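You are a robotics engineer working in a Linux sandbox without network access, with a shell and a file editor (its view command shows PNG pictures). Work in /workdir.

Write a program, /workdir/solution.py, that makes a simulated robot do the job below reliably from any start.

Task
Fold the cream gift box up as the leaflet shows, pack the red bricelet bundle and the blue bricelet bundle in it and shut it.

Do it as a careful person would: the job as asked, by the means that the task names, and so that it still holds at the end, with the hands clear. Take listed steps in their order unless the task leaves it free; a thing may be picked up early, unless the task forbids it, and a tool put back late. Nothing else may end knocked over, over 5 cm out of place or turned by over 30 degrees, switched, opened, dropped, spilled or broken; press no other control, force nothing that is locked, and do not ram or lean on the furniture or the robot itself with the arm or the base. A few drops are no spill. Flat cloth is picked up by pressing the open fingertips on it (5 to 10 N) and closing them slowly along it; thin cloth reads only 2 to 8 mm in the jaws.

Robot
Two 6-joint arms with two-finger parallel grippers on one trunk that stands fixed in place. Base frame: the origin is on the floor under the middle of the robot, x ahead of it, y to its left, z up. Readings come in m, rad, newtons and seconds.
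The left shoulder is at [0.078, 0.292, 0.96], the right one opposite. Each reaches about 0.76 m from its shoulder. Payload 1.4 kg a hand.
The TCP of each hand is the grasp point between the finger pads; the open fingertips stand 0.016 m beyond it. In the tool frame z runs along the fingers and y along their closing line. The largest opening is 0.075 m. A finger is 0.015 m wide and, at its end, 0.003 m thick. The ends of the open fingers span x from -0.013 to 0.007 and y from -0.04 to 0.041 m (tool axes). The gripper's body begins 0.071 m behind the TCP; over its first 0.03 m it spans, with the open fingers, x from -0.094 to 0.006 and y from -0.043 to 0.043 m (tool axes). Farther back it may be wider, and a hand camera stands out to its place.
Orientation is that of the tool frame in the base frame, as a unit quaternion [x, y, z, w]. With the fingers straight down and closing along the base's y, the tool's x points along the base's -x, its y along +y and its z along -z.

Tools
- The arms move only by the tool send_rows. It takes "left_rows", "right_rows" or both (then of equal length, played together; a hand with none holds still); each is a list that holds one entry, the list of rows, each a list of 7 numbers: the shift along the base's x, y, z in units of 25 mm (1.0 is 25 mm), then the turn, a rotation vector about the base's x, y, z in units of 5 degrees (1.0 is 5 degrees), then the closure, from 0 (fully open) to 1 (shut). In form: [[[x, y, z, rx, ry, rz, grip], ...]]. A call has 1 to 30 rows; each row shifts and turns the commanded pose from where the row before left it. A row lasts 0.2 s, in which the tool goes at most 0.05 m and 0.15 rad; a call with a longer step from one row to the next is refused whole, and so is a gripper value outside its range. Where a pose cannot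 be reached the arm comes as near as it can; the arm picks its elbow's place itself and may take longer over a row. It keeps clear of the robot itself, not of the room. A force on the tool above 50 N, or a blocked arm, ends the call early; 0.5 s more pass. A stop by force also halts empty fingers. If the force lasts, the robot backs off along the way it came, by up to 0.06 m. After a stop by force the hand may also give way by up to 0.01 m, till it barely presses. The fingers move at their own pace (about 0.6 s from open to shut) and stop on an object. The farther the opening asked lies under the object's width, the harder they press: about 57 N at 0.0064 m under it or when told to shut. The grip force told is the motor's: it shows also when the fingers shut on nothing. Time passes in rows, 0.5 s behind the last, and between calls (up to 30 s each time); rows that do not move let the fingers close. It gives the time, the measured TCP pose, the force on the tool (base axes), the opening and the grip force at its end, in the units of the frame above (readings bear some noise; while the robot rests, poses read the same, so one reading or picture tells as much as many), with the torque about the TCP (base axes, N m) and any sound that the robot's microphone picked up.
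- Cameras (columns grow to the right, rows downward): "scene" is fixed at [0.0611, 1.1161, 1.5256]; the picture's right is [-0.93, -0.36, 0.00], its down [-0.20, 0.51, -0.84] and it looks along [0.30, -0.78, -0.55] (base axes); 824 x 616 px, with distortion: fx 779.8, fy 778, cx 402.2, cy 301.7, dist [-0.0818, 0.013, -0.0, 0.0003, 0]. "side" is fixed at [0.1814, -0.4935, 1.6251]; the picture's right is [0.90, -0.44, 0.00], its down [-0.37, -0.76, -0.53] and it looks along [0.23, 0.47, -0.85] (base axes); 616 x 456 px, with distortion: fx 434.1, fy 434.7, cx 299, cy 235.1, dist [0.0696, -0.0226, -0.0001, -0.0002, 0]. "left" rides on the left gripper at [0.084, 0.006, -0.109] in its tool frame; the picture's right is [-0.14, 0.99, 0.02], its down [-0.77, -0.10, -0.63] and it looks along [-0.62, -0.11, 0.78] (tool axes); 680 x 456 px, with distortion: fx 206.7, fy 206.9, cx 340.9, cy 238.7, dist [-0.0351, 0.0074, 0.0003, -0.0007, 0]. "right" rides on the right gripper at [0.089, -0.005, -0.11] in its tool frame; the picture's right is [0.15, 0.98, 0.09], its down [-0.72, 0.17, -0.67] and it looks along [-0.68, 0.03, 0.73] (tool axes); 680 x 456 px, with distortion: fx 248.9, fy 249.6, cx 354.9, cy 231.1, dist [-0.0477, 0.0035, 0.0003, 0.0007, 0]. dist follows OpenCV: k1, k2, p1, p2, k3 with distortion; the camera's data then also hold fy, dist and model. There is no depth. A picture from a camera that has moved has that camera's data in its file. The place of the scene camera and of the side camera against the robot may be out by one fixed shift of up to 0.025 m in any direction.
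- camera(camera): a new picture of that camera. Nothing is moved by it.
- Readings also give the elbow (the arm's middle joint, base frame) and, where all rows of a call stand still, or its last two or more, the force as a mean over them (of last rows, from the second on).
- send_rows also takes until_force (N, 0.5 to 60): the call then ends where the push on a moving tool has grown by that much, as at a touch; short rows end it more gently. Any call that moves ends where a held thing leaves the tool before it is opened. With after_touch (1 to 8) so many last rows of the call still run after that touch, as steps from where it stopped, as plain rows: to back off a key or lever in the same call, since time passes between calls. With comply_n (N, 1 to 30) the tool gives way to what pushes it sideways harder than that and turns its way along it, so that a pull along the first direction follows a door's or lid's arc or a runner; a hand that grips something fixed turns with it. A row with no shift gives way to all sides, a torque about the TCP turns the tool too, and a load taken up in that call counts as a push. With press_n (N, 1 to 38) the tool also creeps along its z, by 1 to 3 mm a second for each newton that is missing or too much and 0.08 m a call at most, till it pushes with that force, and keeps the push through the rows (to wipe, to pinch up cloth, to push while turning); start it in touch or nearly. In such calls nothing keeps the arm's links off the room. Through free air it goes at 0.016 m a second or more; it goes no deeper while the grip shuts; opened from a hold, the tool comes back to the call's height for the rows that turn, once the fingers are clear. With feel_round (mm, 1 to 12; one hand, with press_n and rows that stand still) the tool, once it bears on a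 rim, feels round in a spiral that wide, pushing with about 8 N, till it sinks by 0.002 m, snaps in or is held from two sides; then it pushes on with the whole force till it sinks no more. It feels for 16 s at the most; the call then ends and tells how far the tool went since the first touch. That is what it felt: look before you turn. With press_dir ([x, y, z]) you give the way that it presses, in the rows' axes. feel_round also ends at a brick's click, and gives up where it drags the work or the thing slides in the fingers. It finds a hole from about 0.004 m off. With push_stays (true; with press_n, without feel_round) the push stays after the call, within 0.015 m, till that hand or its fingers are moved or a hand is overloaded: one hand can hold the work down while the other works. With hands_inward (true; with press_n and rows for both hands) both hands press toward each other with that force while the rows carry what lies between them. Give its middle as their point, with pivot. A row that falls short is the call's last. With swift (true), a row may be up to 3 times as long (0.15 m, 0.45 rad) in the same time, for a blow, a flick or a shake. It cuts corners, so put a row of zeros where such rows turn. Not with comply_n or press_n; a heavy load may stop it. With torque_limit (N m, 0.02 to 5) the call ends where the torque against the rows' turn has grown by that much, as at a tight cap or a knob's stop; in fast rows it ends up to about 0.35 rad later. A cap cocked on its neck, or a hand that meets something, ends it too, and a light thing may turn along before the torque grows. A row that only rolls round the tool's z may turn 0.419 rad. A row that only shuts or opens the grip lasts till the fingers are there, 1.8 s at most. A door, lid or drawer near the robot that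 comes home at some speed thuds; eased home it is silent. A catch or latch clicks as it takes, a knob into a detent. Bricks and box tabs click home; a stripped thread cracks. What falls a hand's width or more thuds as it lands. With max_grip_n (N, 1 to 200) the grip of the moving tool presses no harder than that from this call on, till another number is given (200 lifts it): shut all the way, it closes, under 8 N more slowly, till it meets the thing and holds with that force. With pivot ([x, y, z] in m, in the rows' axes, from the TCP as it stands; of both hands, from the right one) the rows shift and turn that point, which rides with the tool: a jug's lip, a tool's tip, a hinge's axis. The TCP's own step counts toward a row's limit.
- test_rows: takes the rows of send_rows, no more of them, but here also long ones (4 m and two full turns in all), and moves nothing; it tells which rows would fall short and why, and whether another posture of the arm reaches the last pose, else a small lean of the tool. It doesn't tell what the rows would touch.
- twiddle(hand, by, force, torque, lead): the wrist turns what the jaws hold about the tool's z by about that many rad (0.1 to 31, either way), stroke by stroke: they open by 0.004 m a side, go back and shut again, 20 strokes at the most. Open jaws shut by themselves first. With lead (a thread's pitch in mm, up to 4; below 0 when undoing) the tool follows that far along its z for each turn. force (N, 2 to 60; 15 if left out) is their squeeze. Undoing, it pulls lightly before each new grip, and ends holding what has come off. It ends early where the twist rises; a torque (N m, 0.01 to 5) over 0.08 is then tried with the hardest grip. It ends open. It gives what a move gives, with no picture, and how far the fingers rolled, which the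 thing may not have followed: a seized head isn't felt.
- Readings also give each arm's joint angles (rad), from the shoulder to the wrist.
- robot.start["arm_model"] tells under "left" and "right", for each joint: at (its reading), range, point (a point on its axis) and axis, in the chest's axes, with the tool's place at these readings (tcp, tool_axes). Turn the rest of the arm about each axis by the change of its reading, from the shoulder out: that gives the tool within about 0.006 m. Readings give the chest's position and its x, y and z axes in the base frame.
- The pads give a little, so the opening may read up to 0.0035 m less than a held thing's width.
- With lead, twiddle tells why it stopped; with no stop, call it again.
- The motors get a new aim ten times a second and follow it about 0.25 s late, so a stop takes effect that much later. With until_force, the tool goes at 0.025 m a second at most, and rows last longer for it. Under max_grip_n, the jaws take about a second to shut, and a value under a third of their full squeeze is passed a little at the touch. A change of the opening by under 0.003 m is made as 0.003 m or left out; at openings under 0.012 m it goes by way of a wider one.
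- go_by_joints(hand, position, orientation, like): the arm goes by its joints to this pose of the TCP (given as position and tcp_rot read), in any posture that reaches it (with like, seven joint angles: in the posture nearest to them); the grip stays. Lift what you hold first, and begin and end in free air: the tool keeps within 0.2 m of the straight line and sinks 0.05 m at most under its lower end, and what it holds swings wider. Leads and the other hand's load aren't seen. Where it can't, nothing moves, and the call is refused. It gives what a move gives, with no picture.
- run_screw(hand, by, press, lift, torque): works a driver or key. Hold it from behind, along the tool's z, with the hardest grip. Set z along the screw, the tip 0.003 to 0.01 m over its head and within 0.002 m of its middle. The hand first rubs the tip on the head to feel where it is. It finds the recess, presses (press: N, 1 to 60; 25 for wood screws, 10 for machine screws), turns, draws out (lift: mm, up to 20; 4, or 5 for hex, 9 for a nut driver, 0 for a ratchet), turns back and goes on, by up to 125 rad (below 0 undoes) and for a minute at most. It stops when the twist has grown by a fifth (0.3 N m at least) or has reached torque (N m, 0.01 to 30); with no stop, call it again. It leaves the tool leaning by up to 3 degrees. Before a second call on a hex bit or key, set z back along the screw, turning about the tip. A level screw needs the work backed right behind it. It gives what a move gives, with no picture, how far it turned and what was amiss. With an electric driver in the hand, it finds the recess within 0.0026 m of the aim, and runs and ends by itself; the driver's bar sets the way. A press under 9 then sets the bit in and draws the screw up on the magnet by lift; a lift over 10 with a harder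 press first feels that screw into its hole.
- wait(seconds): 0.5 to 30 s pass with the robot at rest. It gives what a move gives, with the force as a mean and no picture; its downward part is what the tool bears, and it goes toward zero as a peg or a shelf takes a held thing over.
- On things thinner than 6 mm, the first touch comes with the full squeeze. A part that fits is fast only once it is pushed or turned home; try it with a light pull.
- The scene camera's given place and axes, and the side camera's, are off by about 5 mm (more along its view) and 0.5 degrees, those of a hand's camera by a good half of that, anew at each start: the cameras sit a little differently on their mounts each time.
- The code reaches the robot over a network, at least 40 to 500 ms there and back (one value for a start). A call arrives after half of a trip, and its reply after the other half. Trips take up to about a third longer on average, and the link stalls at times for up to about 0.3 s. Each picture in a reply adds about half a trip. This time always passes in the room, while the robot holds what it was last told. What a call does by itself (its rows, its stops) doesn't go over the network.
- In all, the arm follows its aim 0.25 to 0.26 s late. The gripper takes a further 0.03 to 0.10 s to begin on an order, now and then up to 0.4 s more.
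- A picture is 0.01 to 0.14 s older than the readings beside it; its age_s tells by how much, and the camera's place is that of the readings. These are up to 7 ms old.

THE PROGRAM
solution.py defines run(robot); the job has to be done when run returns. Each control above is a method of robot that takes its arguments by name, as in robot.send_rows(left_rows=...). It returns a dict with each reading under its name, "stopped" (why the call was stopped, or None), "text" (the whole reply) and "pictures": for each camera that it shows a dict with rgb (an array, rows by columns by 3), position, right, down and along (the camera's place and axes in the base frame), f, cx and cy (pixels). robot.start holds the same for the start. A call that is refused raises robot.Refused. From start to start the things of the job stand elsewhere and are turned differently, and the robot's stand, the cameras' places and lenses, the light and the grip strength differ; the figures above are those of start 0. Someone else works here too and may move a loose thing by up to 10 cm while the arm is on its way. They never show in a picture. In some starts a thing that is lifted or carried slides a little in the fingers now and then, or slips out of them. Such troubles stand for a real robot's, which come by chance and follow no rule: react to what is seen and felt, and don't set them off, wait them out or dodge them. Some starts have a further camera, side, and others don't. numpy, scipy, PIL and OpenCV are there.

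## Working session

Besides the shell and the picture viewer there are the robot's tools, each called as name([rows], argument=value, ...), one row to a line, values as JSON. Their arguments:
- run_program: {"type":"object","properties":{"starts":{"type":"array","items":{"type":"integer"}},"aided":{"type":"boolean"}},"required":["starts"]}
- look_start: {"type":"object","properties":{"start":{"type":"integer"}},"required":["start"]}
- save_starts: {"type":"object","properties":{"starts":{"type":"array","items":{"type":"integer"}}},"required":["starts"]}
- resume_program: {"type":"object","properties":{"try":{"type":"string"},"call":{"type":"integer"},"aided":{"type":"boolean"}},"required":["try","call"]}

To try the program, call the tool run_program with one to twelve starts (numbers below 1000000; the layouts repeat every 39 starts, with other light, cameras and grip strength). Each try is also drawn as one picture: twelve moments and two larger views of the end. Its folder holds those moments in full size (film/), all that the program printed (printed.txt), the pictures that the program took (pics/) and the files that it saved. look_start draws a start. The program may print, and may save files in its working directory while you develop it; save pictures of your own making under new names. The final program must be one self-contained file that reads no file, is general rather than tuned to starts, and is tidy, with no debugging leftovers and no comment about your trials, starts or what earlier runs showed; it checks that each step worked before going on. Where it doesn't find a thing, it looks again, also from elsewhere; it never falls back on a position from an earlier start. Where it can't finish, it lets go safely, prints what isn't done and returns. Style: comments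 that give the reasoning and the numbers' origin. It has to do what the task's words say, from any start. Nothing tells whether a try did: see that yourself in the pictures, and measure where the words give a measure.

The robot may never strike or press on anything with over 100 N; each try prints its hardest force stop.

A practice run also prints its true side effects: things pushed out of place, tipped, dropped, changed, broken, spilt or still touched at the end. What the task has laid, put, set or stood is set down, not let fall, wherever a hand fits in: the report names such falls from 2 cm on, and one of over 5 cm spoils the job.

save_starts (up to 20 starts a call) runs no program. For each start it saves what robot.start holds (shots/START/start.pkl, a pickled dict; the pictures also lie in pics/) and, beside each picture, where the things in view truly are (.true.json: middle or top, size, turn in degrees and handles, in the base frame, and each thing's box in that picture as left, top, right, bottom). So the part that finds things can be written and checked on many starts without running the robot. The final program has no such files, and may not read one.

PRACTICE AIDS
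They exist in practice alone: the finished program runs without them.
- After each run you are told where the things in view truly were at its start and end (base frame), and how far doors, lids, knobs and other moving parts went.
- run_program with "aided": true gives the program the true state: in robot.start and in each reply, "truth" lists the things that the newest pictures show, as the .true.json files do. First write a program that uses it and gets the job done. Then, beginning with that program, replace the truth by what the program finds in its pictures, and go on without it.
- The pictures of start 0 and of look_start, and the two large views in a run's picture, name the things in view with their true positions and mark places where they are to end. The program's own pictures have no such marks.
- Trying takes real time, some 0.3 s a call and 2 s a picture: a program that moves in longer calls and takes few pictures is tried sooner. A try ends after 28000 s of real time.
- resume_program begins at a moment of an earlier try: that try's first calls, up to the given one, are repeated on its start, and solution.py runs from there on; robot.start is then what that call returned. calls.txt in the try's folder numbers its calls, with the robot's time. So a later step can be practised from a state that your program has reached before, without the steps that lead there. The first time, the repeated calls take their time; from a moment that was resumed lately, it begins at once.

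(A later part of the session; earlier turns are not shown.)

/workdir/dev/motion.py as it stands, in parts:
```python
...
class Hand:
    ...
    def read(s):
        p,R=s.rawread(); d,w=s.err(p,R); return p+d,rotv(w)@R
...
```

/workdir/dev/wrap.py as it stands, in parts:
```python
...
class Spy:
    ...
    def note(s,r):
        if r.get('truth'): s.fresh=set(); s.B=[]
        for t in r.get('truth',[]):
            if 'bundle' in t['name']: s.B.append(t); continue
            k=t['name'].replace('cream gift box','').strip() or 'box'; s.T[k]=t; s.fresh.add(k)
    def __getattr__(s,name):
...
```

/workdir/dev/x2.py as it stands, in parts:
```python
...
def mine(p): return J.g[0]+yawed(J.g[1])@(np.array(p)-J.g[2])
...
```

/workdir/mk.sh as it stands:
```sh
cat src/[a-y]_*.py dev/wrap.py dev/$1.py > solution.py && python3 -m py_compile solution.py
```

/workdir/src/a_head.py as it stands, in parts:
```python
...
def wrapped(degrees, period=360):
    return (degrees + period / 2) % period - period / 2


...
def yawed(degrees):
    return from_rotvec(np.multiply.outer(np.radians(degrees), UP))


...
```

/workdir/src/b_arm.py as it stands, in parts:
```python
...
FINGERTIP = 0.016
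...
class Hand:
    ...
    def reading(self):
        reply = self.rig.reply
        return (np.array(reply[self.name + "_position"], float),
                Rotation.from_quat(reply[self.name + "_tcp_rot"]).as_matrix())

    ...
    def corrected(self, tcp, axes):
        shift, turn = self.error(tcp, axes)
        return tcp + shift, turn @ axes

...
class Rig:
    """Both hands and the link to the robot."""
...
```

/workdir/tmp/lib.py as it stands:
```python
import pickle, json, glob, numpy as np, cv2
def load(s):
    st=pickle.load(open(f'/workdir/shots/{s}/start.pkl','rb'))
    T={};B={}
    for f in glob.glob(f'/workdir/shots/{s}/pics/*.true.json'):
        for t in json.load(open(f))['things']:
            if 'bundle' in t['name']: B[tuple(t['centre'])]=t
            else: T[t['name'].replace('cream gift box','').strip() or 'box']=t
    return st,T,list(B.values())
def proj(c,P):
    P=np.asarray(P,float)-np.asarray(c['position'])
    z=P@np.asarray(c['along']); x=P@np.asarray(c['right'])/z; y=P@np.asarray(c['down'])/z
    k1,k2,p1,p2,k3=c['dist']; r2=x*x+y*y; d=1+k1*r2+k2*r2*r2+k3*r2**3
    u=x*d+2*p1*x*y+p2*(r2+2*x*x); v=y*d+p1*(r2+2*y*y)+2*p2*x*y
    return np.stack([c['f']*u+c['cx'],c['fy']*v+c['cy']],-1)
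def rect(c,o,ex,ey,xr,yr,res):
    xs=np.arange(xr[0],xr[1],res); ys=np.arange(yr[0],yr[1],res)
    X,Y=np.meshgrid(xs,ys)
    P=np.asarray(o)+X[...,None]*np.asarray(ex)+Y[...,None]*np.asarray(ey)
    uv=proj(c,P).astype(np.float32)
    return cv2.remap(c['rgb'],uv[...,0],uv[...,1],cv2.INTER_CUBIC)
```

```bash
cd /workdir && cat src/h_job.py
```

```text
# --------------------------------------------------------------------------------------
# The job
# --------------------------------------------------------------------------------------

class Step(NamedTuple):
    name: str
    act: object       # makes the moves
    done: object      # tells, after a look, whether they worked
    creases: list     # the creases to measure in that look, with the angles they may have
    poses: list       # (role, tip, axes): the poses that are hardest to reach
    rests: list       # places that need the table under them
    room: np.ndarray  # places that have to be free of other things


class Planner:
    """Chooses where the box is to lie for each step: it is too long for any one place to do."""

    SHIFT_COST = 0.4   # sliding the box is worth it for this much less strain

    def __init__(self, bench, steps):
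        self.bench, self.steps = bench, steps
        grid = np.array(list(product(span(0.28, 0.56, 0.01), span(-0.32, 0.14, 0.02), span(-30, 30, 5))))
        self.centres = grid * [1, bench.box.way, 0] + UP * bench.table.height
        self.yaws = grid[:, 2]
        self.costs = [self.cost(step, self.centres, self.yaws) for step in steps]

    def placed(self, points, centres, yaws):
        return centres[..., None, :] + np.array(points) @ self.bench.box.axes_at(yaws).swapaxes(-1, -2)

    def cost(self, step, centres, yaws):
        box, table = self.bench.box, self.bench.table
        turns = box.axes_at(yaws)
        cost = 0.1 * (yaws / 30)**2 + (yaws / 28)**4
        for role, tip, axes in step.poses:
            cost += self.bench.hands[role].hand.strain(centres + turns @ tip, turns @ axes * [1, box.way, 1])
        inside = table.inside[map_cells(self.placed(step.rests, centres, yaws))].min(axis=1)
        free = table.free[map_cells(self.placed(step.room, centres, yaws))].min(axis=1)
        return cost + 4 * np.maximum(0, 1 - inside / 0.03)**2 + 10 * np.maximum(0, 1 - free / 0.02)**2

    def plan(self, first):
        """Centre and yaw for each step from `first` on; None for as long as the box may stay."""
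        box = self.bench.box
        centres, yaws = np.vstack([self.centres, box.centre]), np.r_[self.yaws, box.yaw]
        to_go = [np.zeros(len(yaws))]
        for step, cost in zip(self.steps[first:][::-1], self.costs[first:][::-1]):
            cost = np.r_[cost, self.cost(step, centres[-1:], yaws[-1:])]
            to_go.append(cost + np.minimum(to_go[-1], to_go[-1].min() + self.SHIFT_COST))
        choice, plan = -1, []
        for cost in to_go[:0:-1]:
            if cost[choice] > cost.min() + self.SHIFT_COST:
                choice = cost.argmin()
            plan.append((centres[choice], yaws[choice]))
        return plan


class Job(Bench):

    def list_steps(self):
        """The leaflet's steps, with the packing put in before the lid is shut."""
        box, folds = self.box, Folds(self)
        flat = edge_stations(box.pattern.outline, 0.015)[0] @ box.pattern.outline
        flat = np.vstack([flat, box.pattern.outline])
        walled = flat.copy()
        tray = flat[:, 1] < folds.lid_start + 0.005
        walled[tray, 0] = np.clip(flat[tray, 0], -box.width / 2 - 0.02, box.width / 2 + 0.02)
        locked = np.maximum(walled, at(-1, -box.depth / 2 - 0.02))
        middles = [NONE, at(0, folds.lid_start + 0.06)]
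        steps = []

        def add(name, act, done, creases, poses, rests, room):
            low = [tip for _, tip, _ in poses if tip[2] < 0.02]
            steps.append(Step(name, act, done, creases, poses, middles + rests, np.vstack([room, *rests, *low])))

        def within(name, low, high):
            return lambda: low <= box.folds[name] <= high

        def add_panel(name, act, crease_name, grips, role, height, low, high, room, further=()):
            crease, axes, held = grips
            add(name, act, within(crease_name, low, high), [{crease_name: span(0, 120, 2)}, *further],
                [(role, crease.at(height, 0), axes), (1 - role, held, holding(1 - role))],
                [held, crease.at(height + 0.02, 0)], room)

        for side, name in ((NEAR, "near"), (FAR, "far")):
            add_panel(f"the {name} side wall up", partial(folds.wall, side), ("wall", side),
                      folds.wall_grips(side), TRAY, box.height, 84, 120, flat,
                      [{(ear, side): span(-60, 30, 5)} for ear in ("front ear", "back ear")])
        for side, end in ((FAR, 1), (NEAR, 1), (NEAR, -1), (FAR, -1)):
            ear = "back ear" if end > 0 else "front ear", side
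            add(f"a {ear[0]} in", partial(folds.ear, side, end), within(ear, 82, 120), [{ear: span(-60, 120, 3)}],
                [(TRAY, *folds.ear_pose(side, end, angle)) for angle in (10, 165)] + [(LID, *folds.ear_holder())],
                [], walled)
        wall, floor = folds.front_grips()
        front = [{"front": span(0, 96, 8), "rim": span(0, 90, 30), "inner": span(0, 105, 21)},
                 {"front": span(0, 96, 2)}]
        at_rim = TRAY, folds.rim, astride(0)
        add("the front wall up", folds.bend_front,
            lambda: box.folds["front"] > 15 and box.folds["rim"] + box.folds["inner"] > 45, front,
            [(LID, *wall), (LID, *floor), (TRAY, folds.front.at(2 * box.height + 0.03, 0), astride(-45)),
             (TRAY, folds.front.at(1.7 * box.height, 90), astride(-5))], [wall[0]], walled)
        add("the inner wall's tabs home", folds.lock_front, lambda: self.rig.clicks >= 2, front,
            [(LID, *floor), at_rim], [folds.rim], walled)
        lid = [{"back": span(0, 30, 3), "lid": span(-21, 12, 3)}, {"flap": span(0, 120, 2)}]
        add("the back wall up", folds.bend_back, lambda: True, lid,
            [at_rim, (LID, at(0, folds.lid_end + box.height + 0.01), astride(45)),
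             (LID, at(0, box.depth / 2, box.height + box.depth), astride(45))], [folds.rim], locked)
        add_panel("the lid's flap in", folds.lid_flap, "flap", folds.flap_grips(), LID, folds.flap, 52, 120, locked)
        for side, name in ((NEAR, "near"), (FAR, "far")):
            add_panel(f"the lid's {name} wing in", partial(folds.lid_wing, side), ("wing", side),
                      folds.wing_grips(side), LID, folds.wing, 88, 120, locked)
        for colour in COLOURS:
            add(f"the {colour} bundle packed", partial(self.pack, colour), lambda c=colour: c not in self.bundles, [],
                [(role, at(0.03, 0, 0.06), stance(END[role], END[role] * 10)) for role in (TRAY, LID)], [], locked)
        add("the lid shut", folds.shut, lambda: box.folds["back"] + box.folds["lid"] > 172,
            [{"back": span(0, 90, 15), "lid": span(0, 96, 6)}],
            [at_rim, (LID, at(0, folds.lid_end + 0.02), astride(45)),
             (LID, at(0, 0, box.height + 0.07), astride(55)),
             (TRAY, at(0, -box.depth / 2, box.height + 0.1), astride(5))], [folds.rim], locked)
        return steps

    def grips(self, centre, yaw):
        """A place for each hand to press on while it slides the box to this pose."""
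        box = self.box
        lid_start = box.depth / 2 + box.height
        places = [at(-0.015, 0.01), at(-0.015, lid_start + 0.06)]
        if max(box.folds.values()) < 5:
            places = [at(x, y) for x in (-0.05, 0, 0.05)
                      for y in span(-lid_start - 0.02, lid_start + box.depth, 0.04)]
        places = np.array(places)
        track = np.array([box.to_base(places), places @ box.axes_at(yaw).T + centre])
        costs = [np.sum(own.hand.strain(track, self.sliding(own.hand))
                        + 20 * (self.table.inside[map_cells(track)] < 0.02), axis=0) for own in self.hands]
        # Side by side, 0.2 m apart, the hands have a good lever and are out of each other's way.
        apart = ((track[:, None, :, 1] - track[:, :, None, 1]) * box.way).min(axis=0)
        lever = norm(places[None] - places[:, None])
        cost = (costs[0][:, None] + costs[1][None] + (np.maximum(0, 0.12 - apart) / 0.05)**2
                + ((lever - 0.22) / 0.1)**2)
        return places[list(np.unravel_index(cost.argmin(), cost.shape))]

    @staticmethod
    def sliding(hand):
        return stance(hand.outward * 0.5 - AHEAD, hand.outward * 32 - AHEAD * 8)

    def next_stage(self, centre, yaw):
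        """Poses for one slide toward a goal that keeps the box on the table and off other things."""
        box, table = self.box, self.table
        corners = box.footprint()
        middle = corners.mean(axis=0)
        here, goal = box.to_base(middle), centre + box.axes_at(yaw) @ middle
        direct = here + (goal - here) * min(1, 0.16 / max(norm(goal - here), 1e-6))
        parts = np.linspace(0, 1, 7)
        best = np.inf, None
        for x, y, share in product(span(-0.08, 0.08, 0.02), span(-0.08, 0.08, 0.02), (1, 0.5, 0)):
            yaws = box.yaw + parts * share * np.clip(yaw - box.yaw, -35, 35)
            middles = here + np.outer(parts, direct + [x, y, 0] - here)
            track = middles[:, None] + (corners - middle) @ box.axes_at(yaws).swapaxes(1, 2)
            free = table.free[map_cells(track)]
            crowding = np.maximum(0, 0.012 - free).sum(axis=1)
            overhang = np.maximum(0, 0.04 - table.inside[map_cells(middles)])
            cost = (norm(middles[-1] - goal) + np.radians(abs(yaw - yaws[-1])) * 0.25
                    + 20 * (crowding.max() - crowding[0] + overhang.max() - overhang[0]))
            if cost < best[0]:
                best = cost, (middles - box.axes_at(yaws) @ middle, yaws, track.reshape(-1, 3))
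        return best[1]

    def slide(self, centres, yaws):
        """Press two fingertips on the card and lead it through these poses."""
        box = self.box
        grips = dict(zip((own.hand for own in self.hands), self.grips(centres[-1], yaws[-1])))
        tracks = {hand: centres + box.axes_at(yaws) @ grip for hand, grip in grips.items()}
        self.rig.move({hand: [To(track[0] + UP * 0.015, self.sliding(hand), 0.0, over=track[0, 2] + HIGH,
                                 finger=NONE)] for hand, track in tracks.items()}, speed=0.15)
        # The card rubs on the table with about 0.4 of the push.
        self.rig.move({hand: [To(track[0], rows=3), To(push=-UP * 5)]
                       + [To(place, push=unit(place - before) * 2 - UP * 5, rows=3)
                          for before, place in zip(track, track[1:])] for hand, track in tracks.items()})
        box.centre, box.yaw = centres[-1], yaws[-1]
        self.rig.move({hand: [To(hand.tip, push=NONE, rows=3), To(hand.tip + UP * HIGH)] for hand in tracks})

    def make_ready(self, planner, index):
        """Bring the box to where this step can be done, after moving bundles out of the way."""
        box = self.box
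        for _ in range(8):
            plan = planner.plan(index)
            rooms = [planner.placed(step.room, *pose) for step, pose in zip(planner.steps[index:], plan)]
            centre, yaw = plan[0]
            there = norm(centre - box.centre) < 0.006 and abs(yaw - box.yaw) < 2
            if not there:
                centres, yaws, swept = self.next_stage(centre, yaw)
                rooms[0] = np.vstack([rooms[0], swept])
            in_the_way = [colour for colour, bundle in self.bundles.items()
                          if norm(level(rooms[0][:, None] - bundle.spine())).min() < 0.05]
            if in_the_way:
                self.put_aside(in_the_way[0], np.vstack(rooms))
            elif there:
                return
            else:
                self.slide(centres, yaws)
            self.look()

    def gripping(self, hand, bundle, height=0.0):
        """Strain and axes of the best way to take a bundle across its band from above."""
        best = np.inf, None
        home = unit(level(hand.arm.shoulder - bundle.centre))
        across = np.cross(UP, bundle.along)
        for camera, lean, roll in product((1, -1), (0, 10, 20, 28), (0, 5)):
            # A lean along the bundle leaves the pads flat on its sides; one across it does not.
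            axes = stance(bundle.along * camera, bundle.along * lean * np.sign(home @ bundle.along)
                          + across * roll * np.sign(home @ across))
            strain = hand.strain(bundle.centre[None] + UP * height, axes)[0] + (lean / 45)**2 + roll / 20
            if strain < best[0]:
                best = strain, axes
        return best

    def rake(self, hand, bundle):
        """Draw a bundle that lies too far out toward the shoulder, with a finger set behind it."""
        home = unit(level(hand.arm.shoulder - bundle.centre))
        across = np.cross(UP, bundle.along)
        pull, half = (across, BUNDLE_WIDTH / 2) if abs(home @ across) > 0.4 else (bundle.along, BUNDLE_LENGTH / 2)
        pull = pull * np.sign(home @ pull)
        camera = np.cross(UP, pull)
        axes = stance(camera * np.sign(camera @ home), home * 32)
        behind = bundle.centre - pull * (half + 0.03) + UP * 0.008
        hand.move(To(behind, axes, 0.0, over=behind[2] + 0.06, finger=NONE), speed=0.15)
        hand.move(To(behind + pull * 0.11), To(behind + pull * 0.09), To(behind + pull * 0.09 + UP * 0.07), speed=0.04)

    def pick(self, colour):
        """Take a bundle, gently. Gives the hand and the bundle as it lay."""
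        for _ in range(5):
            bundle = self.bundles[colour] = self.look_at_bundle(colour, self.bundles[colour].centre)
            hand = self.nearer_hand(bundle.centre)
            strain, axes = self.gripping(hand, bundle)
            if strain > 1.2:
                self.rake(hand, bundle)
                continue
            grip = bundle.centre + UP * GRIP_HEIGHT
            hand.move(To(grip + UP * 0.07, axes, WIDE, over=grip[2] + HIGH, finger=NONE), To(rows=1), speed=0.15)
            # It may have been moved while the hand was on its way.
            seen = see_bundle(View(self.rig, hand.name), colour, bundle.centre)
            if not seen or norm(seen.centre - bundle.centre) > 0.007 or abs(seen.along @ bundle.along) < cos(7):
                continue
            hand.move(To(grip), speed=0.06)
            hand.move(To(jaws=0.0, rows=1), To(rows=8), max_grip_n=GRIP_FORCE)
            NOTE("grip", hand.opening * 1000)
            if self.holds(hand):
                return hand, Bundle(level(hand.tip) + UP * bundle.centre[2], bundle.along)
            self.let_go(hand)
        raise Setback(f"the {colour} bundle could not be taken")

    @staticmethod
    def holds(hand):
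        return abs(hand.opening - BUNDLE_WIDTH) < 0.008

    def let_go(self, hand):
        hand.move(To(jaws=BUNDLE_WIDTH + 0.008, rows=1), To(rows=3))
        hand.move(To(level(hand.aim) + UP * (self.table.height + HIGH)), speed=0.05, max_grip_n=200)

    def carry(self, hand, bundle, goal):
        """Carry the held bundle as low as the box allows, set it down at the goal and let go."""
        start, axes = hand.aim, hand.axes
        end = goal.centre + UP * GRIP_HEIGHT
        parts = np.linspace(0, 1, 21)
        path = start + np.outer(parts, end - start)
        swing = wrapped(heading(goal.along) - heading(bundle.along), 180)
        swing = min((swing - 180, swing, swing + 180), key=lambda swing: abs(swing) / 1000
                    + hand.strain(path, yawed(parts * swing) @ axes).max())
        # Each place on the way has to clear what is within the bundle's reach of it.
        edges = self.box.to_base(self.box.edges(self.box.frames(self.box.folds))[0][0])
        tops = np.where(norm(level(path[:, None] - edges)) < 0.11, edges[:, 2], self.table.height).max(axis=1)
        path[:, 2] = tops + 0.012 + GRIP_HEIGHT
        way = [To(place, yawed(part * swing) @ axes) for place, part in zip(path, parts)]
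        try:
            hand.move(*way, To(rows=1), speed=0.07)
            hand.move(To(hand.aim + 0.8 * level(end - hand.tip)), To(rows=1))
            NOTE("above", hand.opening * 1000)
            hand.move(To(level(hand.aim) + UP * (end[2] - 0.002)), To(rows=1), speed=0.04)
            NOTE("down", hand.opening * 1000)
        finally:
            self.let_go(hand)

    def put_aside(self, colour, needed):
        """Lay a bundle down where it is farthest from all places that are still needed."""
        hand, bundle = self.pick(colour)
        blocked = covered([self.box.to_base(self.box.pattern.outline)])
        others = [other.spine() for name, other in self.bundles.items() if name != colour]
        blocked[map_cells(np.vstack([needed, *others]))] = True
        blocked = cv2.morphologyEx(blocked.astype(np.uint8), cv2.MORPH_CLOSE, np.ones((61, 61))) > 0
        room = np.minimum.reduce([clearance_map(blocked), self.table.inside + 0.01, self.table.free])
        places = MAP[::3, ::3].reshape(-1, 3) + UP * self.table.height
        reach = norm(level(places - hand.arm.shoulder))
        places = places[(reach > 0.25) & (reach < 0.46) & (places[:, 0] > 0.27) & (places @ hand.outward > 0)]
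        best = -np.inf, None
        for along in yawed(np.arange(0, 180, 15)) @ AHEAD:
            merit = (np.minimum(room[map_cells(Bundle(places, along).spine())].min(axis=1), 0.09)
                     - 0.05 * norm(places - bundle.centre) + 0.003 * abs(along @ bundle.along))
            if merit.max() > best[0]:
                best = merit.max(), Bundle(places[merit.argmax()], along)
        self.bundles[colour] = best[1]
        self.carry(hand, bundle, best[1])

    def pack(self, colour):
        """Lay a bundle lengthwise in the tray, clear of the side wall where a wing is to go."""
        box = self.box
        hand, bundle = self.pick(colour)
        side = FAR if hand is self.hands[TRAY].hand else NEAR
        self.carry(hand, bundle, Bundle(box.to_base(at(side * (0.25 * box.width - 0.007), 0.006, CARD)), box.axes @ Y))
        del self.bundles[colour]

    def do_step(self, planner, index):
        step = planner.steps[index]
        for _ in range(3):
            self.make_ready(planner, index)
            step.act()
            self.look(*step.creases)
            if step.done():
                return True
        return False
```

```bash
cd /workdir && python3 - <<'E'
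s=open('dev/wrap.py').read()
s=s.replace("            k=t['name'].replace(","            if 'cream gift box' not in t['name']: continue\n            k=t['name'].replace(")
open('dev/wrap.py','w').write(s)
E
python3 -c "
import json
d=json.load(open('shots/9/pics/'+[f for f in __import__('os').listdir('shots/9/pics') if 'scene' in f and 'true' in f][0]))
print([t['name'] for t in (d if isinstance(d,list) else d['things'])])"; sh mk.sh x2
```

```text
['cream gift box', 'bricelet bundle', 'cream gift box inside', 'bricelet bundle', 'cream gift box lid', 'cream gift box left lid wing', 'cream gift box back wall', 'cream gift box left back ear', 'cream gift box lid flap', 'cream gift box right lid wing', 'cream gift box right back ear', 'cream gift box left side', 'cream gift box right side', 'cream gift box front wall', 'cream gift box left front ear', 'cream gift box inner wall']
```

run_program(starts=[9], aided=true)

```text
start 9: the program ran to its end; ended at 203 s after 84 calls; force stops 0; side effects: gift box is still touched; picture: runs/068_start9/film.png
truly, at the start (base frame, m): cream gift box middle [0.405, -0.016, 0.738], turned 6.0 degrees; bricelet bundle middle [0.553, -0.382, 0.749], turned -113.0 degrees; cream gift box inside top [0.405, -0.015, 0.739], turned 6.0 degrees; bricelet bundle middle [0.401, 0.48, 0.749], turned -152.0 degrees; cream gift box lid middle [0.384, 0.196, 0.738], turned to 0.0 degrees (shut 90.0, open 0.0); cream gift box left lid wing middle [0.293, 0.191, 0.738], turned to 0.0 degrees (shut 90.0, open 0.0); cream gift box back wall middle [0.394, 0.093, 0.738], turned to -0.0 degrees (shut 90.0, open 0.0); cream gift box left back ear middle [0.294, 0.082, 0.738], turned to 0.0 degrees (shut 90.0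, open 0.0); cream gift box lid flap middle [0.375, 0.296, 0.738], turned to 0.0 degrees (shut 90.0, open 0.0); cream gift box right lid wing middle [0.475, 0.209, 0.738], turned to 0.0 degrees (shut 90.0, open 0.0); cream gift box right back ear middle [0.495, 0.102, 0.738], turned to 0.0 degrees (shut 90.0, open 0.0); cream gift box left side middle [0.304, -0.026, 0.738], turned to -0.0 degrees (shut 90.0, open 0.0); cream gift box right side middle [0.506, -0.007, 0.738], turned to -0.0 degrees (shut 90.0, open 0.0); cream gift box front wall middle [0.416, -0.125, 0.738], turned to -0.0 degrees (shut 90.0, open 0.0); cream gift box left front ear middle [0.315, -0.134, 0.738], turned to -0.0 degrees (shut 90.0, open 0.0); cream gift box inner wall middle [0.421, -0.182, 0.738], turned to -0.0 degrees (shut 90.0, open 0.0)
truly, at the end (base frame, m): cream gift box middle [0.414, -0.02, 0.738], turned 10.0 degrees; bricelet bundle middle [0.553, -0.382, 0.749], turned -113.0 degrees; cream gift box inside top [0.414, -0.018, 0.739], turned 10.0 degrees; bricelet bundle middle [0.401, 0.48, 0.749], turned -152.0 degrees; cream gift box left side middle [0.324, -0.035, 0.758], turned to 51.7 degrees (shut 90.0, open 0.0); cream gift box right side middle [0.514, -0.003, 0.738], turned to 0.0 degrees (shut 90.0, open 0.0); cream gift box back wall middle [0.396, 0.088, 0.738], turned to 0.0 degrees (shut 90.0, open 0.0); cream gift box right back ear middle [0.496, 0.105, 0.738], turned to 0.1 degrees (shut 90.0, open 0.0); cream gift box left front ear middle [0.342, -0.141, 0.758], turned to 0.0 degrees (shut 90.0, open 0.0); cream gift box front wall middle [0.432, -0.128, 0.738], turned to 0.2 degrees (shut 90.0, open 0.0); cream gift box left back ear middle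 [0.306, 0.073, 0.758], turned to 0.0 degrees (shut 90.0, open 0.0); cream gift box wall top middle [0.437, -0.156, 0.738], turned to -0.0 degrees (shut 90.0, open 0.0); cream gift box right front ear middle [0.532, -0.109, 0.738], turned to 0.0 degrees (shut 90.0, open 0.0); cream gift box inner wall middle [0.442, -0.184, 0.738], turned to -0.0 degrees (shut 90.0, open 0.0); cream gift box lid middle [0.379, 0.191, 0.738], turned to -0.0 degrees (shut 90.0, open 0.0); cream gift box right lid wing middle [0.468, 0.209, 0.738], turned to 0.0 degrees (shut 90.0, open 0.0)
truly, parts that move: cream gift box lid turns from 90 (shut) to 0 (open) degrees: 0 at the start, 0 to 0 on the way, -0 at the end; cream gift box left lid wing turns from 90 (shut) to 0 (open) degrees: 0 at the start, 0 to 0 on the way, 0 at the end; cream gift box back wall turns from 90 (shut) to 0 (open) degrees: -0 at the start, -0 to -0 on the way, 0 at the end; cream gift box left back ear turns from 90 (shut) to 0 (open) degrees: 0 at the start, 0 to 0 on the way, 0 at the end; cream gift box lid flap turns from 90 (shut) to 0 (open) degrees: 0 at the start, 0 to 0 on the way, 0 at the end; cream gift box right lid wing turns from 90 (shut) to 0 (open) degrees: 0 at the start, 0 to 0 on the way, 0 at the end; cream gift box right back ear turns from 90 (shut) to 0 (open) degrees: 0 at the start, 0 to 0.1 on the way, 0.1 at the end; cream gift box left side turns from 90 (shut) to 0 (open) degrees: -0 at the start, -0 to 92.4 on the way, 51.7 at the end
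Traceback (most recent call last):
  File "solution.py", line 1821, in do_step
    step.act()
    ~~~~~~~~^^
  File "solution.py", line 1299, in wall
    self.fold_over(TRAY, crease, self.height, axes, self.box.folds["wall", side] > 16, 135, 21)
    ~~~~~~~~~~~~~~^^^^^^^^^^^^^^^^^^^^^^^^^^^^^^^^^^^^^^^^^^^^^^^^^^^^^^^^^^^^^^^^^^^^^^^^^^^^^
  File "solution.py", line 1272, in fold_over
    crease = self.scoop(worker, holder, crease, height, axes)
  File "solution.py", line 1244, in scoop
    raise Setback("the panel's edge keeps slipping off the finger")
<run_path>.Setback: the panel's edge keeps slipping off the finger
```

```bash
cd /workdir && cat runs/068_start9/trace.txt; grep -n "def scoop" -A45 dev/ops.py | head -120
```

```text
#67 survey 151,168,51 151,168 scene 5,-3,0 1,-2,-1 |  | d0,0,0 | 63,-362,168 52,481,171
== 0 the near side wall up #67
#73 scoop 1.24 117 9,-8,-1 | nW=9 | d8,-4,3 | -38,-19,55 35,27,-11
#78 scoop 0.879 87.9 15,-6,-1 | nW=92 | d9,-4,3 | -62,-17,44 36,27,-11
#83 scoop 1.23 118 -23,-9,-1 | nW=52 | d9,-5,4 | -69,-17,54 36,26,-11
28:    def scoop(s,h,g,hinge,out,H,sd,sl,a1=52,P=13,Ft=4,N=26,w=.04):
29-        T=s.T; rad=lambda a:out*cs(a)+Z*sn(a)
30-        Rt=leaned(head(sd),(sd,sl)); Rt=rotv(np.cross(Z,out)*np.radians(8))@Rt
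31-        h.off=np.array([0,np.sign(Rt[:,1]@out)*w/2,TIP]); p=hinge+out*(H+.008)
32-        s.go({h:s.over(h,p+Z*.005,Rt,gap(w),.07)},v=.15); N0=g.F.copy()
33-        s.go({h:[(p,None,None,-Z*4,4),(p-out*.008,None,None,-out*7-Z*4,6),(None,None,None,-out*P-Z*3,4)],g:[(None,None,None,-N*Z,8),(None,None,None,-N*Z+out*max(P-7,0),4)]},v=.02); 
34-        c=h.tip(); c=c-out*H
35-        s.go({h:[(c+H*rad(a),None,None,-(P-max(0,a-25)*.08)*rad(a)+rad(a+90)*Ft*min(1.,a/15),1) for a in range(2,a1+2,3)]}); T.show(f'  up {np.linalg.norm(h.tip()-c)/H:.2f}',h)
36-        d=.3*H; low=lambda a:c+H*rad(a)-d*rad(82)
37-        s.go({h:[(h.tip(),None,None,0),(h.tip()+out*.006+Z*.004,),(c+(H+.012)*rad(30),),(c+(H+.01)*out+Z*.003,)],g:[(None,None,None,-N*Z,7)]})
38-        s.go({h:[(low(20),None,None,-out*5+Z,5)]+[(low(a),None,None,-5*cs(a)*rad(a)+Ft*rad(a+90),1) for a in range(22,83,5)]})
39-        return c,d
40-    def wall(s,h,g,hinge,out,H,a1,sd=None,sl=24,Ft=4,press=0):
41-        T=s.T; N0=g.F.copy(); rad=lambda a:out*cs(a)+Z*sn(a); c,d=s.scoop(h,g,hinge,out,H,s.side(h) if sd is None else sd,sl)
42-        s.go({h:[(c+(H-d-.003)*rad(a),None,None,Ft*rad(a+90),1) for a in range(85,a1+1,5)]+[(c+(H-d-.003)*rad(min(180,a1+18)),None,None,(Ft+press)*rad(min(270,a1+108))),(None,None,None,None,12)]}); T.show(f'  sweep {a1}',h)
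43-        s.go({h:[(h.tip(),None,None,0),(c+rad(125)*(H-d),),(c+rad(95)*(H-d),),(c+rad(75)*(H-d),),(c+rad(80)*(H+.015),)],g:[(None,None,None,N0,5)]},v=.05); T.show('  rel')
44-    def centre(s,h,y=0): h.off=np.array([0,y,TIP])
45-    def ear(s,h,sx,sy,a1=152,aw=90,r=.032):
46-        T=s.T; T.up(); ex,ey=s.axes(); h.off=np.array([0,0,TIP])
47-        u=sx*ex*cs(aw)+Z*sn(aw); n=-sx*ex*sn(aw)+Z*cs(aw); c=T.P(sx*T.W/2,sy*(T.D/2-.003),.0015)+u*(T.H-.024)
48-        rad=lambda a:sy*ey*cs(a)+n*sn(a)
49-        Rt=lambda a:np.column_stack([sx*rad(a),np.cross(-u,sx*rad(a)),-u])
50-        s.go({h:s.over(h,c+r*rad(-20)+u*.04,Rt(0),gap(.07))},v=.15)
51-        s.go({h:[(c+r*rad(-20),),(c+r*rad(0),Rt(0),1,None,5)]},v=.06)
52-        s.go({h:[(c+r*rad(a),Rt(a),None,np.r_[0,0,0,np.cross(rad(0),rad(90))*.07],1) for a in np.linspace(0,a1,23)]+[(None,None,None,None,10)]}); T.show(f'  twist',h)
53-        s.go({h:[(c+r*rad(a),Rt(a),None,0,1) for a in np.linspace(a1,88,11)]+[(None,None,gap(.02),None,3),(c+r*rad(88)+u*.045,)]}); T.show(f'  rel')
54-    def front(s):
55-        T,h,g=s.T,s.R,s.L; T.up(); ex,ey=s.axes(); H=T.H; out=-ey; rad=lambda a:out*cs(a)+Z*sn(a); c=T.P(-.008,-T.D/2,.0015); Ln=2*H+.005; w=.04
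56-        Rt=lambda l:rotv(np.cross(Z,out)*np.radians(l))@leaned(head(-ex),(-ex,5))
57-        s.centre(g); s.centre(h,np.sign(Rt(0)[:,1]@out)*w/2); p=T.P(-T.W/2,.01,H-.02); Rg=leaned(head(ey),(ey,15)); e=c+out*Ln
58-        s.go({g:s.over(g,p+Z*.04,Rg,gap(.045)),h:s.over(h,e+out*.025+Z*.008,Rt(45),gap(w))},v=.15)
59-        s.go({g:[(p,),(None,None,1,None,4),(p+Z*.02,rotv(-ex*.05)@Rg,None,None,4)]},v=.06); T.show('tilt',g)
60-        s.go({h:[(e-out*.016+Z*.006,)]},v=.05); T.show('under',h)
61-        s.go({g:[(p+Z*.008,),(None,None,gap(.03),None,4),(p+Z*.055,)]},v=.06); T.show('let',h)
62-        s.hold(g,T.P(0,.03,0),22,leaned(head(ey),(ey,35))); T.show('held',h); r=Ln-.02
63-        s.go({h:[(c+r*rad(a),Rt(np.interp(a,[30,88],[45,5])),None,3*rad(a+90),1) for a in range(8,89,4)]}); T.show('up',h)
64-        c=c+Z*H; r=.034
65-        for a0 in(90,130,170): s.go({h:[(c+r*rad(a),None,None,6*rad(a+90)+2*ey,1) for a in range(a0+5,a0+41,5)]}); T.show('roll',h)
66-        s.go({h:[(None,None,None,None,8),(h.tip(),None,None,0)]+[(c+r*rad(a)+out*.02*(200-a)/100,) for a in range(200,80,-20)]+[(c+Z*.02+out*.055,)]}); T.show('rel',h)
67-    def roll(s):
68-        T,h,g=s.T,s.R,s.L; T.up(); ex,ey=s.axes(); H=T.H; out=-ey; rad=lambda a:out*cs(a)+Z*sn(a); c=T.P(-.008,-T.D/2,.0015)
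69-        Rt=lambda l:rotv(np.cross(Z,out)*np.radians(l))@leaned(head(-ex),(-ex,8))
70-        def jaws(p,l,w,F=None): return (p+rad(180-l)*w/2,Rt(l),gap(w),F,1)
71-        s.centre(h); r=H-.012
72-        j=jaws(c+(H+.01)*rad(10),48,.07); s.go({h:s.over(h,j[0],j[1],j[2],.11)},v=.15); T.show('at',h)
73-        s.go({h:[jaws(c+r*rad(a),48,.07,min(3,a/25)*rad(a+90)) for a in range(12,85,6)]}); T.show('up',h)
```

```bash
cd /workdir && cat tmp/off.py && cat > tmp/lv2.py <<'E'
# per-call log in the TRUE start box frame: python3 tmp/lv2.py run a b
import sys,pickle,glob
exec(open('/workdir/tmp/off.py').read())
run=sys.argv[1]; a,b=int(sys.argv[2]),int(sys.argv[3])
L=pickle.load(open(f'/workdir/runs/{run}/log.pkl','rb'))
S=sorted((pickle.load(open(f,'rb')) for f in glob.glob(f'/workdir/runs/{run}/state*.pkl')),key=lambda d:d['n']); d=S[0]
n0=d['n'] if L[0][2]['time']>1 else 0
class R: start=L[0][2]
rig=Rig(R)
for h,x in zip(rig.hands,d['hands']): vars(h).update(x)
g=d['g']; mine=lambda p:g[0]+yawed(g[1])@(np.array(p)-g[2]); way=d['box']['way']; T={}; last={}; ref=None
I=lambda v:','.join(str(int(round(x))) for x in np.ravel(v))
for i,(name,kw,r) in enumerate(L):
    n=i+n0
    for t in r.get('truth',[]):
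        if 'cream gift box' in t['name']: T[t['name'][15:] or 'box']=t
    if not a<=n<=b or name=='camera': continue
    rig.reply=r; c=mine([*T['box']['centre'][:2],g[2][2]]); y=wrapped(T['box']['yaw']+g[1],180); A=yawed(y)*[1,way,1]
    if ref is None: ref=c,y,A
    s=f"#{n} t{r['time']:.0f} box {I((c-ref[0])[:2]@ref[2][:2,:2]*1000)},{y-ref[1]:.0f}"+(f" t{T['box']['tilt']}" if T['box']['tilt'] else '')
    for h in rig.hands[::-way]:
        tcp,ax=h.corrected(*h.reading()); w=h.opening
        s+=f" |{h.name[0]} "+' '.join(I((tcp+ax@[0,f*w/2,FINGERTIP]-c)@A*1000) for f in((-1,1) if w>.012 else (0,)))+f" w{w*1000:.0f} F{I(np.array(r[h.name+'_wrist_force'])@A)}"
    f={k:t['now'] for k,t in T.items() if 'now' in t and abs(t['now']-last.get(k,0))>1.5}; last.update(f)
    print(s,'|',' '.join(f"{''.join(w[0] for w in k.split())}={v:.0f}" for k,v in f.items()),r.get('stopped') or '')
E
python3 tmp/lv2.py 068_start9 67 84
```

```text
"""offline helpers"""
import sys,glob,time,pickle,json; sys.path.insert(0,'/workdir/tmp')
from lib import load
for f in sorted(glob.glob('/workdir/src/[a-y]_*.py')): exec(compile(open(f).read(),f,'exec'))
np.set_printoptions(precision=1,suppress=True,linewidth=200)
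def truthpose(T):
    b=T['box']; c=np.array(b['centre'][:2]); k=next(k for k in('lid flap','lid','back wall','front wall') if k in T); v=(np.array(T[k]['centre'][:2])-c)*(-1 if k=='front wall' else 1)
    H=np.mean([2*np.linalg.norm(np.subtract(T[q]['centre'],T[q]['pivot'])) for q in('left side','right side','front wall','back wall') if q in T])
    return np.array([*c,b['foot_top_z'][0]]),np.degrees(np.arctan2(v[1],v[0]))-90,np.array([b['size'][0],b['size'][1],H])
class Still:
    def __init__(s,st): s.start=st
    def camera(s,camera): return s.start
class Replay:
    """plays back a logged run; motion calls just advance"""
    Refused=RuntimeError
    def __init__(s,run):
        s.dir=glob.glob(f'/workdir/runs/{run}')[0]; s.log=pickle.load(open(s.dir+'/log.pkl','rb')); s.start=s.log[0][2]; s.i=0
        s.cams=[i for i,e in enumerate(s.log) if e[0]=='camera']
        fs=sorted((f for f in glob.glob(s.dir+'/pics/*.png')),key=lambda f:int(f.split('/')[-1].split('_')[0])); s.files=dict(zip(s.cams,fs[-len(s.cams):]))
    def send_rows(s,**k):
        if s.i+1<len(s.log) and s.log[s.i+1][0]!='camera': s.i+=1
        return s.log[s.i][2]
    def camera(s,camera):
        s.i=next(i for i in s.cams if i>s.i); r=dict(s.log[s.i][2]); r['pictures']={camera:dict(r['pictures'][camera],rgb=cv2.imread(s.files[s.i])[...,::-1])}; return r
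#68 t155 box 0,0,0 |r 51,-398,169 70,-326,168 w75 F-6,2,-1 |l 38,21,14 w0 F1,1,3 |  
#69 t158 box 0,0,0 |r 51,-398,169 70,-326,168 w75 F-6,2,-1 |l 38,23,-3 w0 F-2,2,17 |  
#70 t162 box 0,-1,0 |r -106,-10,17 -145,-10,11 w40 F1,0,3 |l 38,23,-3 w0 F-2,2,17 |  
#71 t164 box 0,-1,0 |r -114,-17,2 -153,-17,-2 w40 F-2,-2,16 |l 38,23,-3 w0 F-2,3,17 |  
#72 t168 box 3,-1,0 |r -81,-19,5 -122,-18,-1 w41 F-15,-5,7 |l 29,29,-11 w0 F4,4,27 |  
#73 t172 box 8,-4,3 |r -9,-17,69 -47,-13,55 w40 F-1,0,-1 |l 29,29,-11 w0 F2,4,27 | ls=9 
#74 t174 box 8,-4,3 |r -5,-15,62 -45,-12,56 w40 F-4,-2,0 |l 36,23,-4 w0 F2,1,15 |  
#75 t176 box 8,-4,3 |r -114,-3,15 -153,0,10 w40 F2,-1,2 |l 36,23,-4 w0 F1,1,14 |  
#76 t178 box 8,-4,3 |r -118,-7,3 -158,-5,-2 w40 F-3,-3,14 |l 37,23,-3 w0 F1,0,14 | ls=4 
#77 t182 box 9,-4,3 |r -82,-10,7 -122,-7,-1 w41 F-12,-3,5 |l 29,29,-11 w0 F5,2,26 | ls=5 
#78 t186 box 9,-4,3 |r -33,-12,54 -72,-9,44 w40 F-5,3,-2 |l 29,29,-11 w0 F5,3,26 | ls=92 
#79 t188 box 9,-4,3 |r -44,-11,46 -84,-9,42 w40 F-6,-2,1 |l 36,23,-4 w0 F0,3,16 | ls=81 
#80 t191 box 9,-4,3 |r -126,-2,14 -166,0,10 w40 F-2,0,5 |l 36,23,-3 w0 F1,2,15 | ls=16 
#81 t193 box 9,-4,3 |r -129,-7,1 -168,-5,-2 w40 F-4,-2,18 |l 36,23,-3 w0 F0,1,15 | ls=28 
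#82 t196 box 9,-5,3 |r -120,-10,0 -159,-7,-1 w38 F-22,-5,11 |l 29,30,-11 w0 F6,2,26 |  
#83 t200 box 9,-5,4 |r -41,-11,68 -79,-7,54 w40 F-3,-1,-2 |l 30,29,-11 w0 F5,3,26 | ls=52 
#84 t203 box 9,-5,4 |r -37,-9,60 -77,-6,54 w40 F-4,-1,0 |l 37,23,-4 w0 F1,2,15 |  
```

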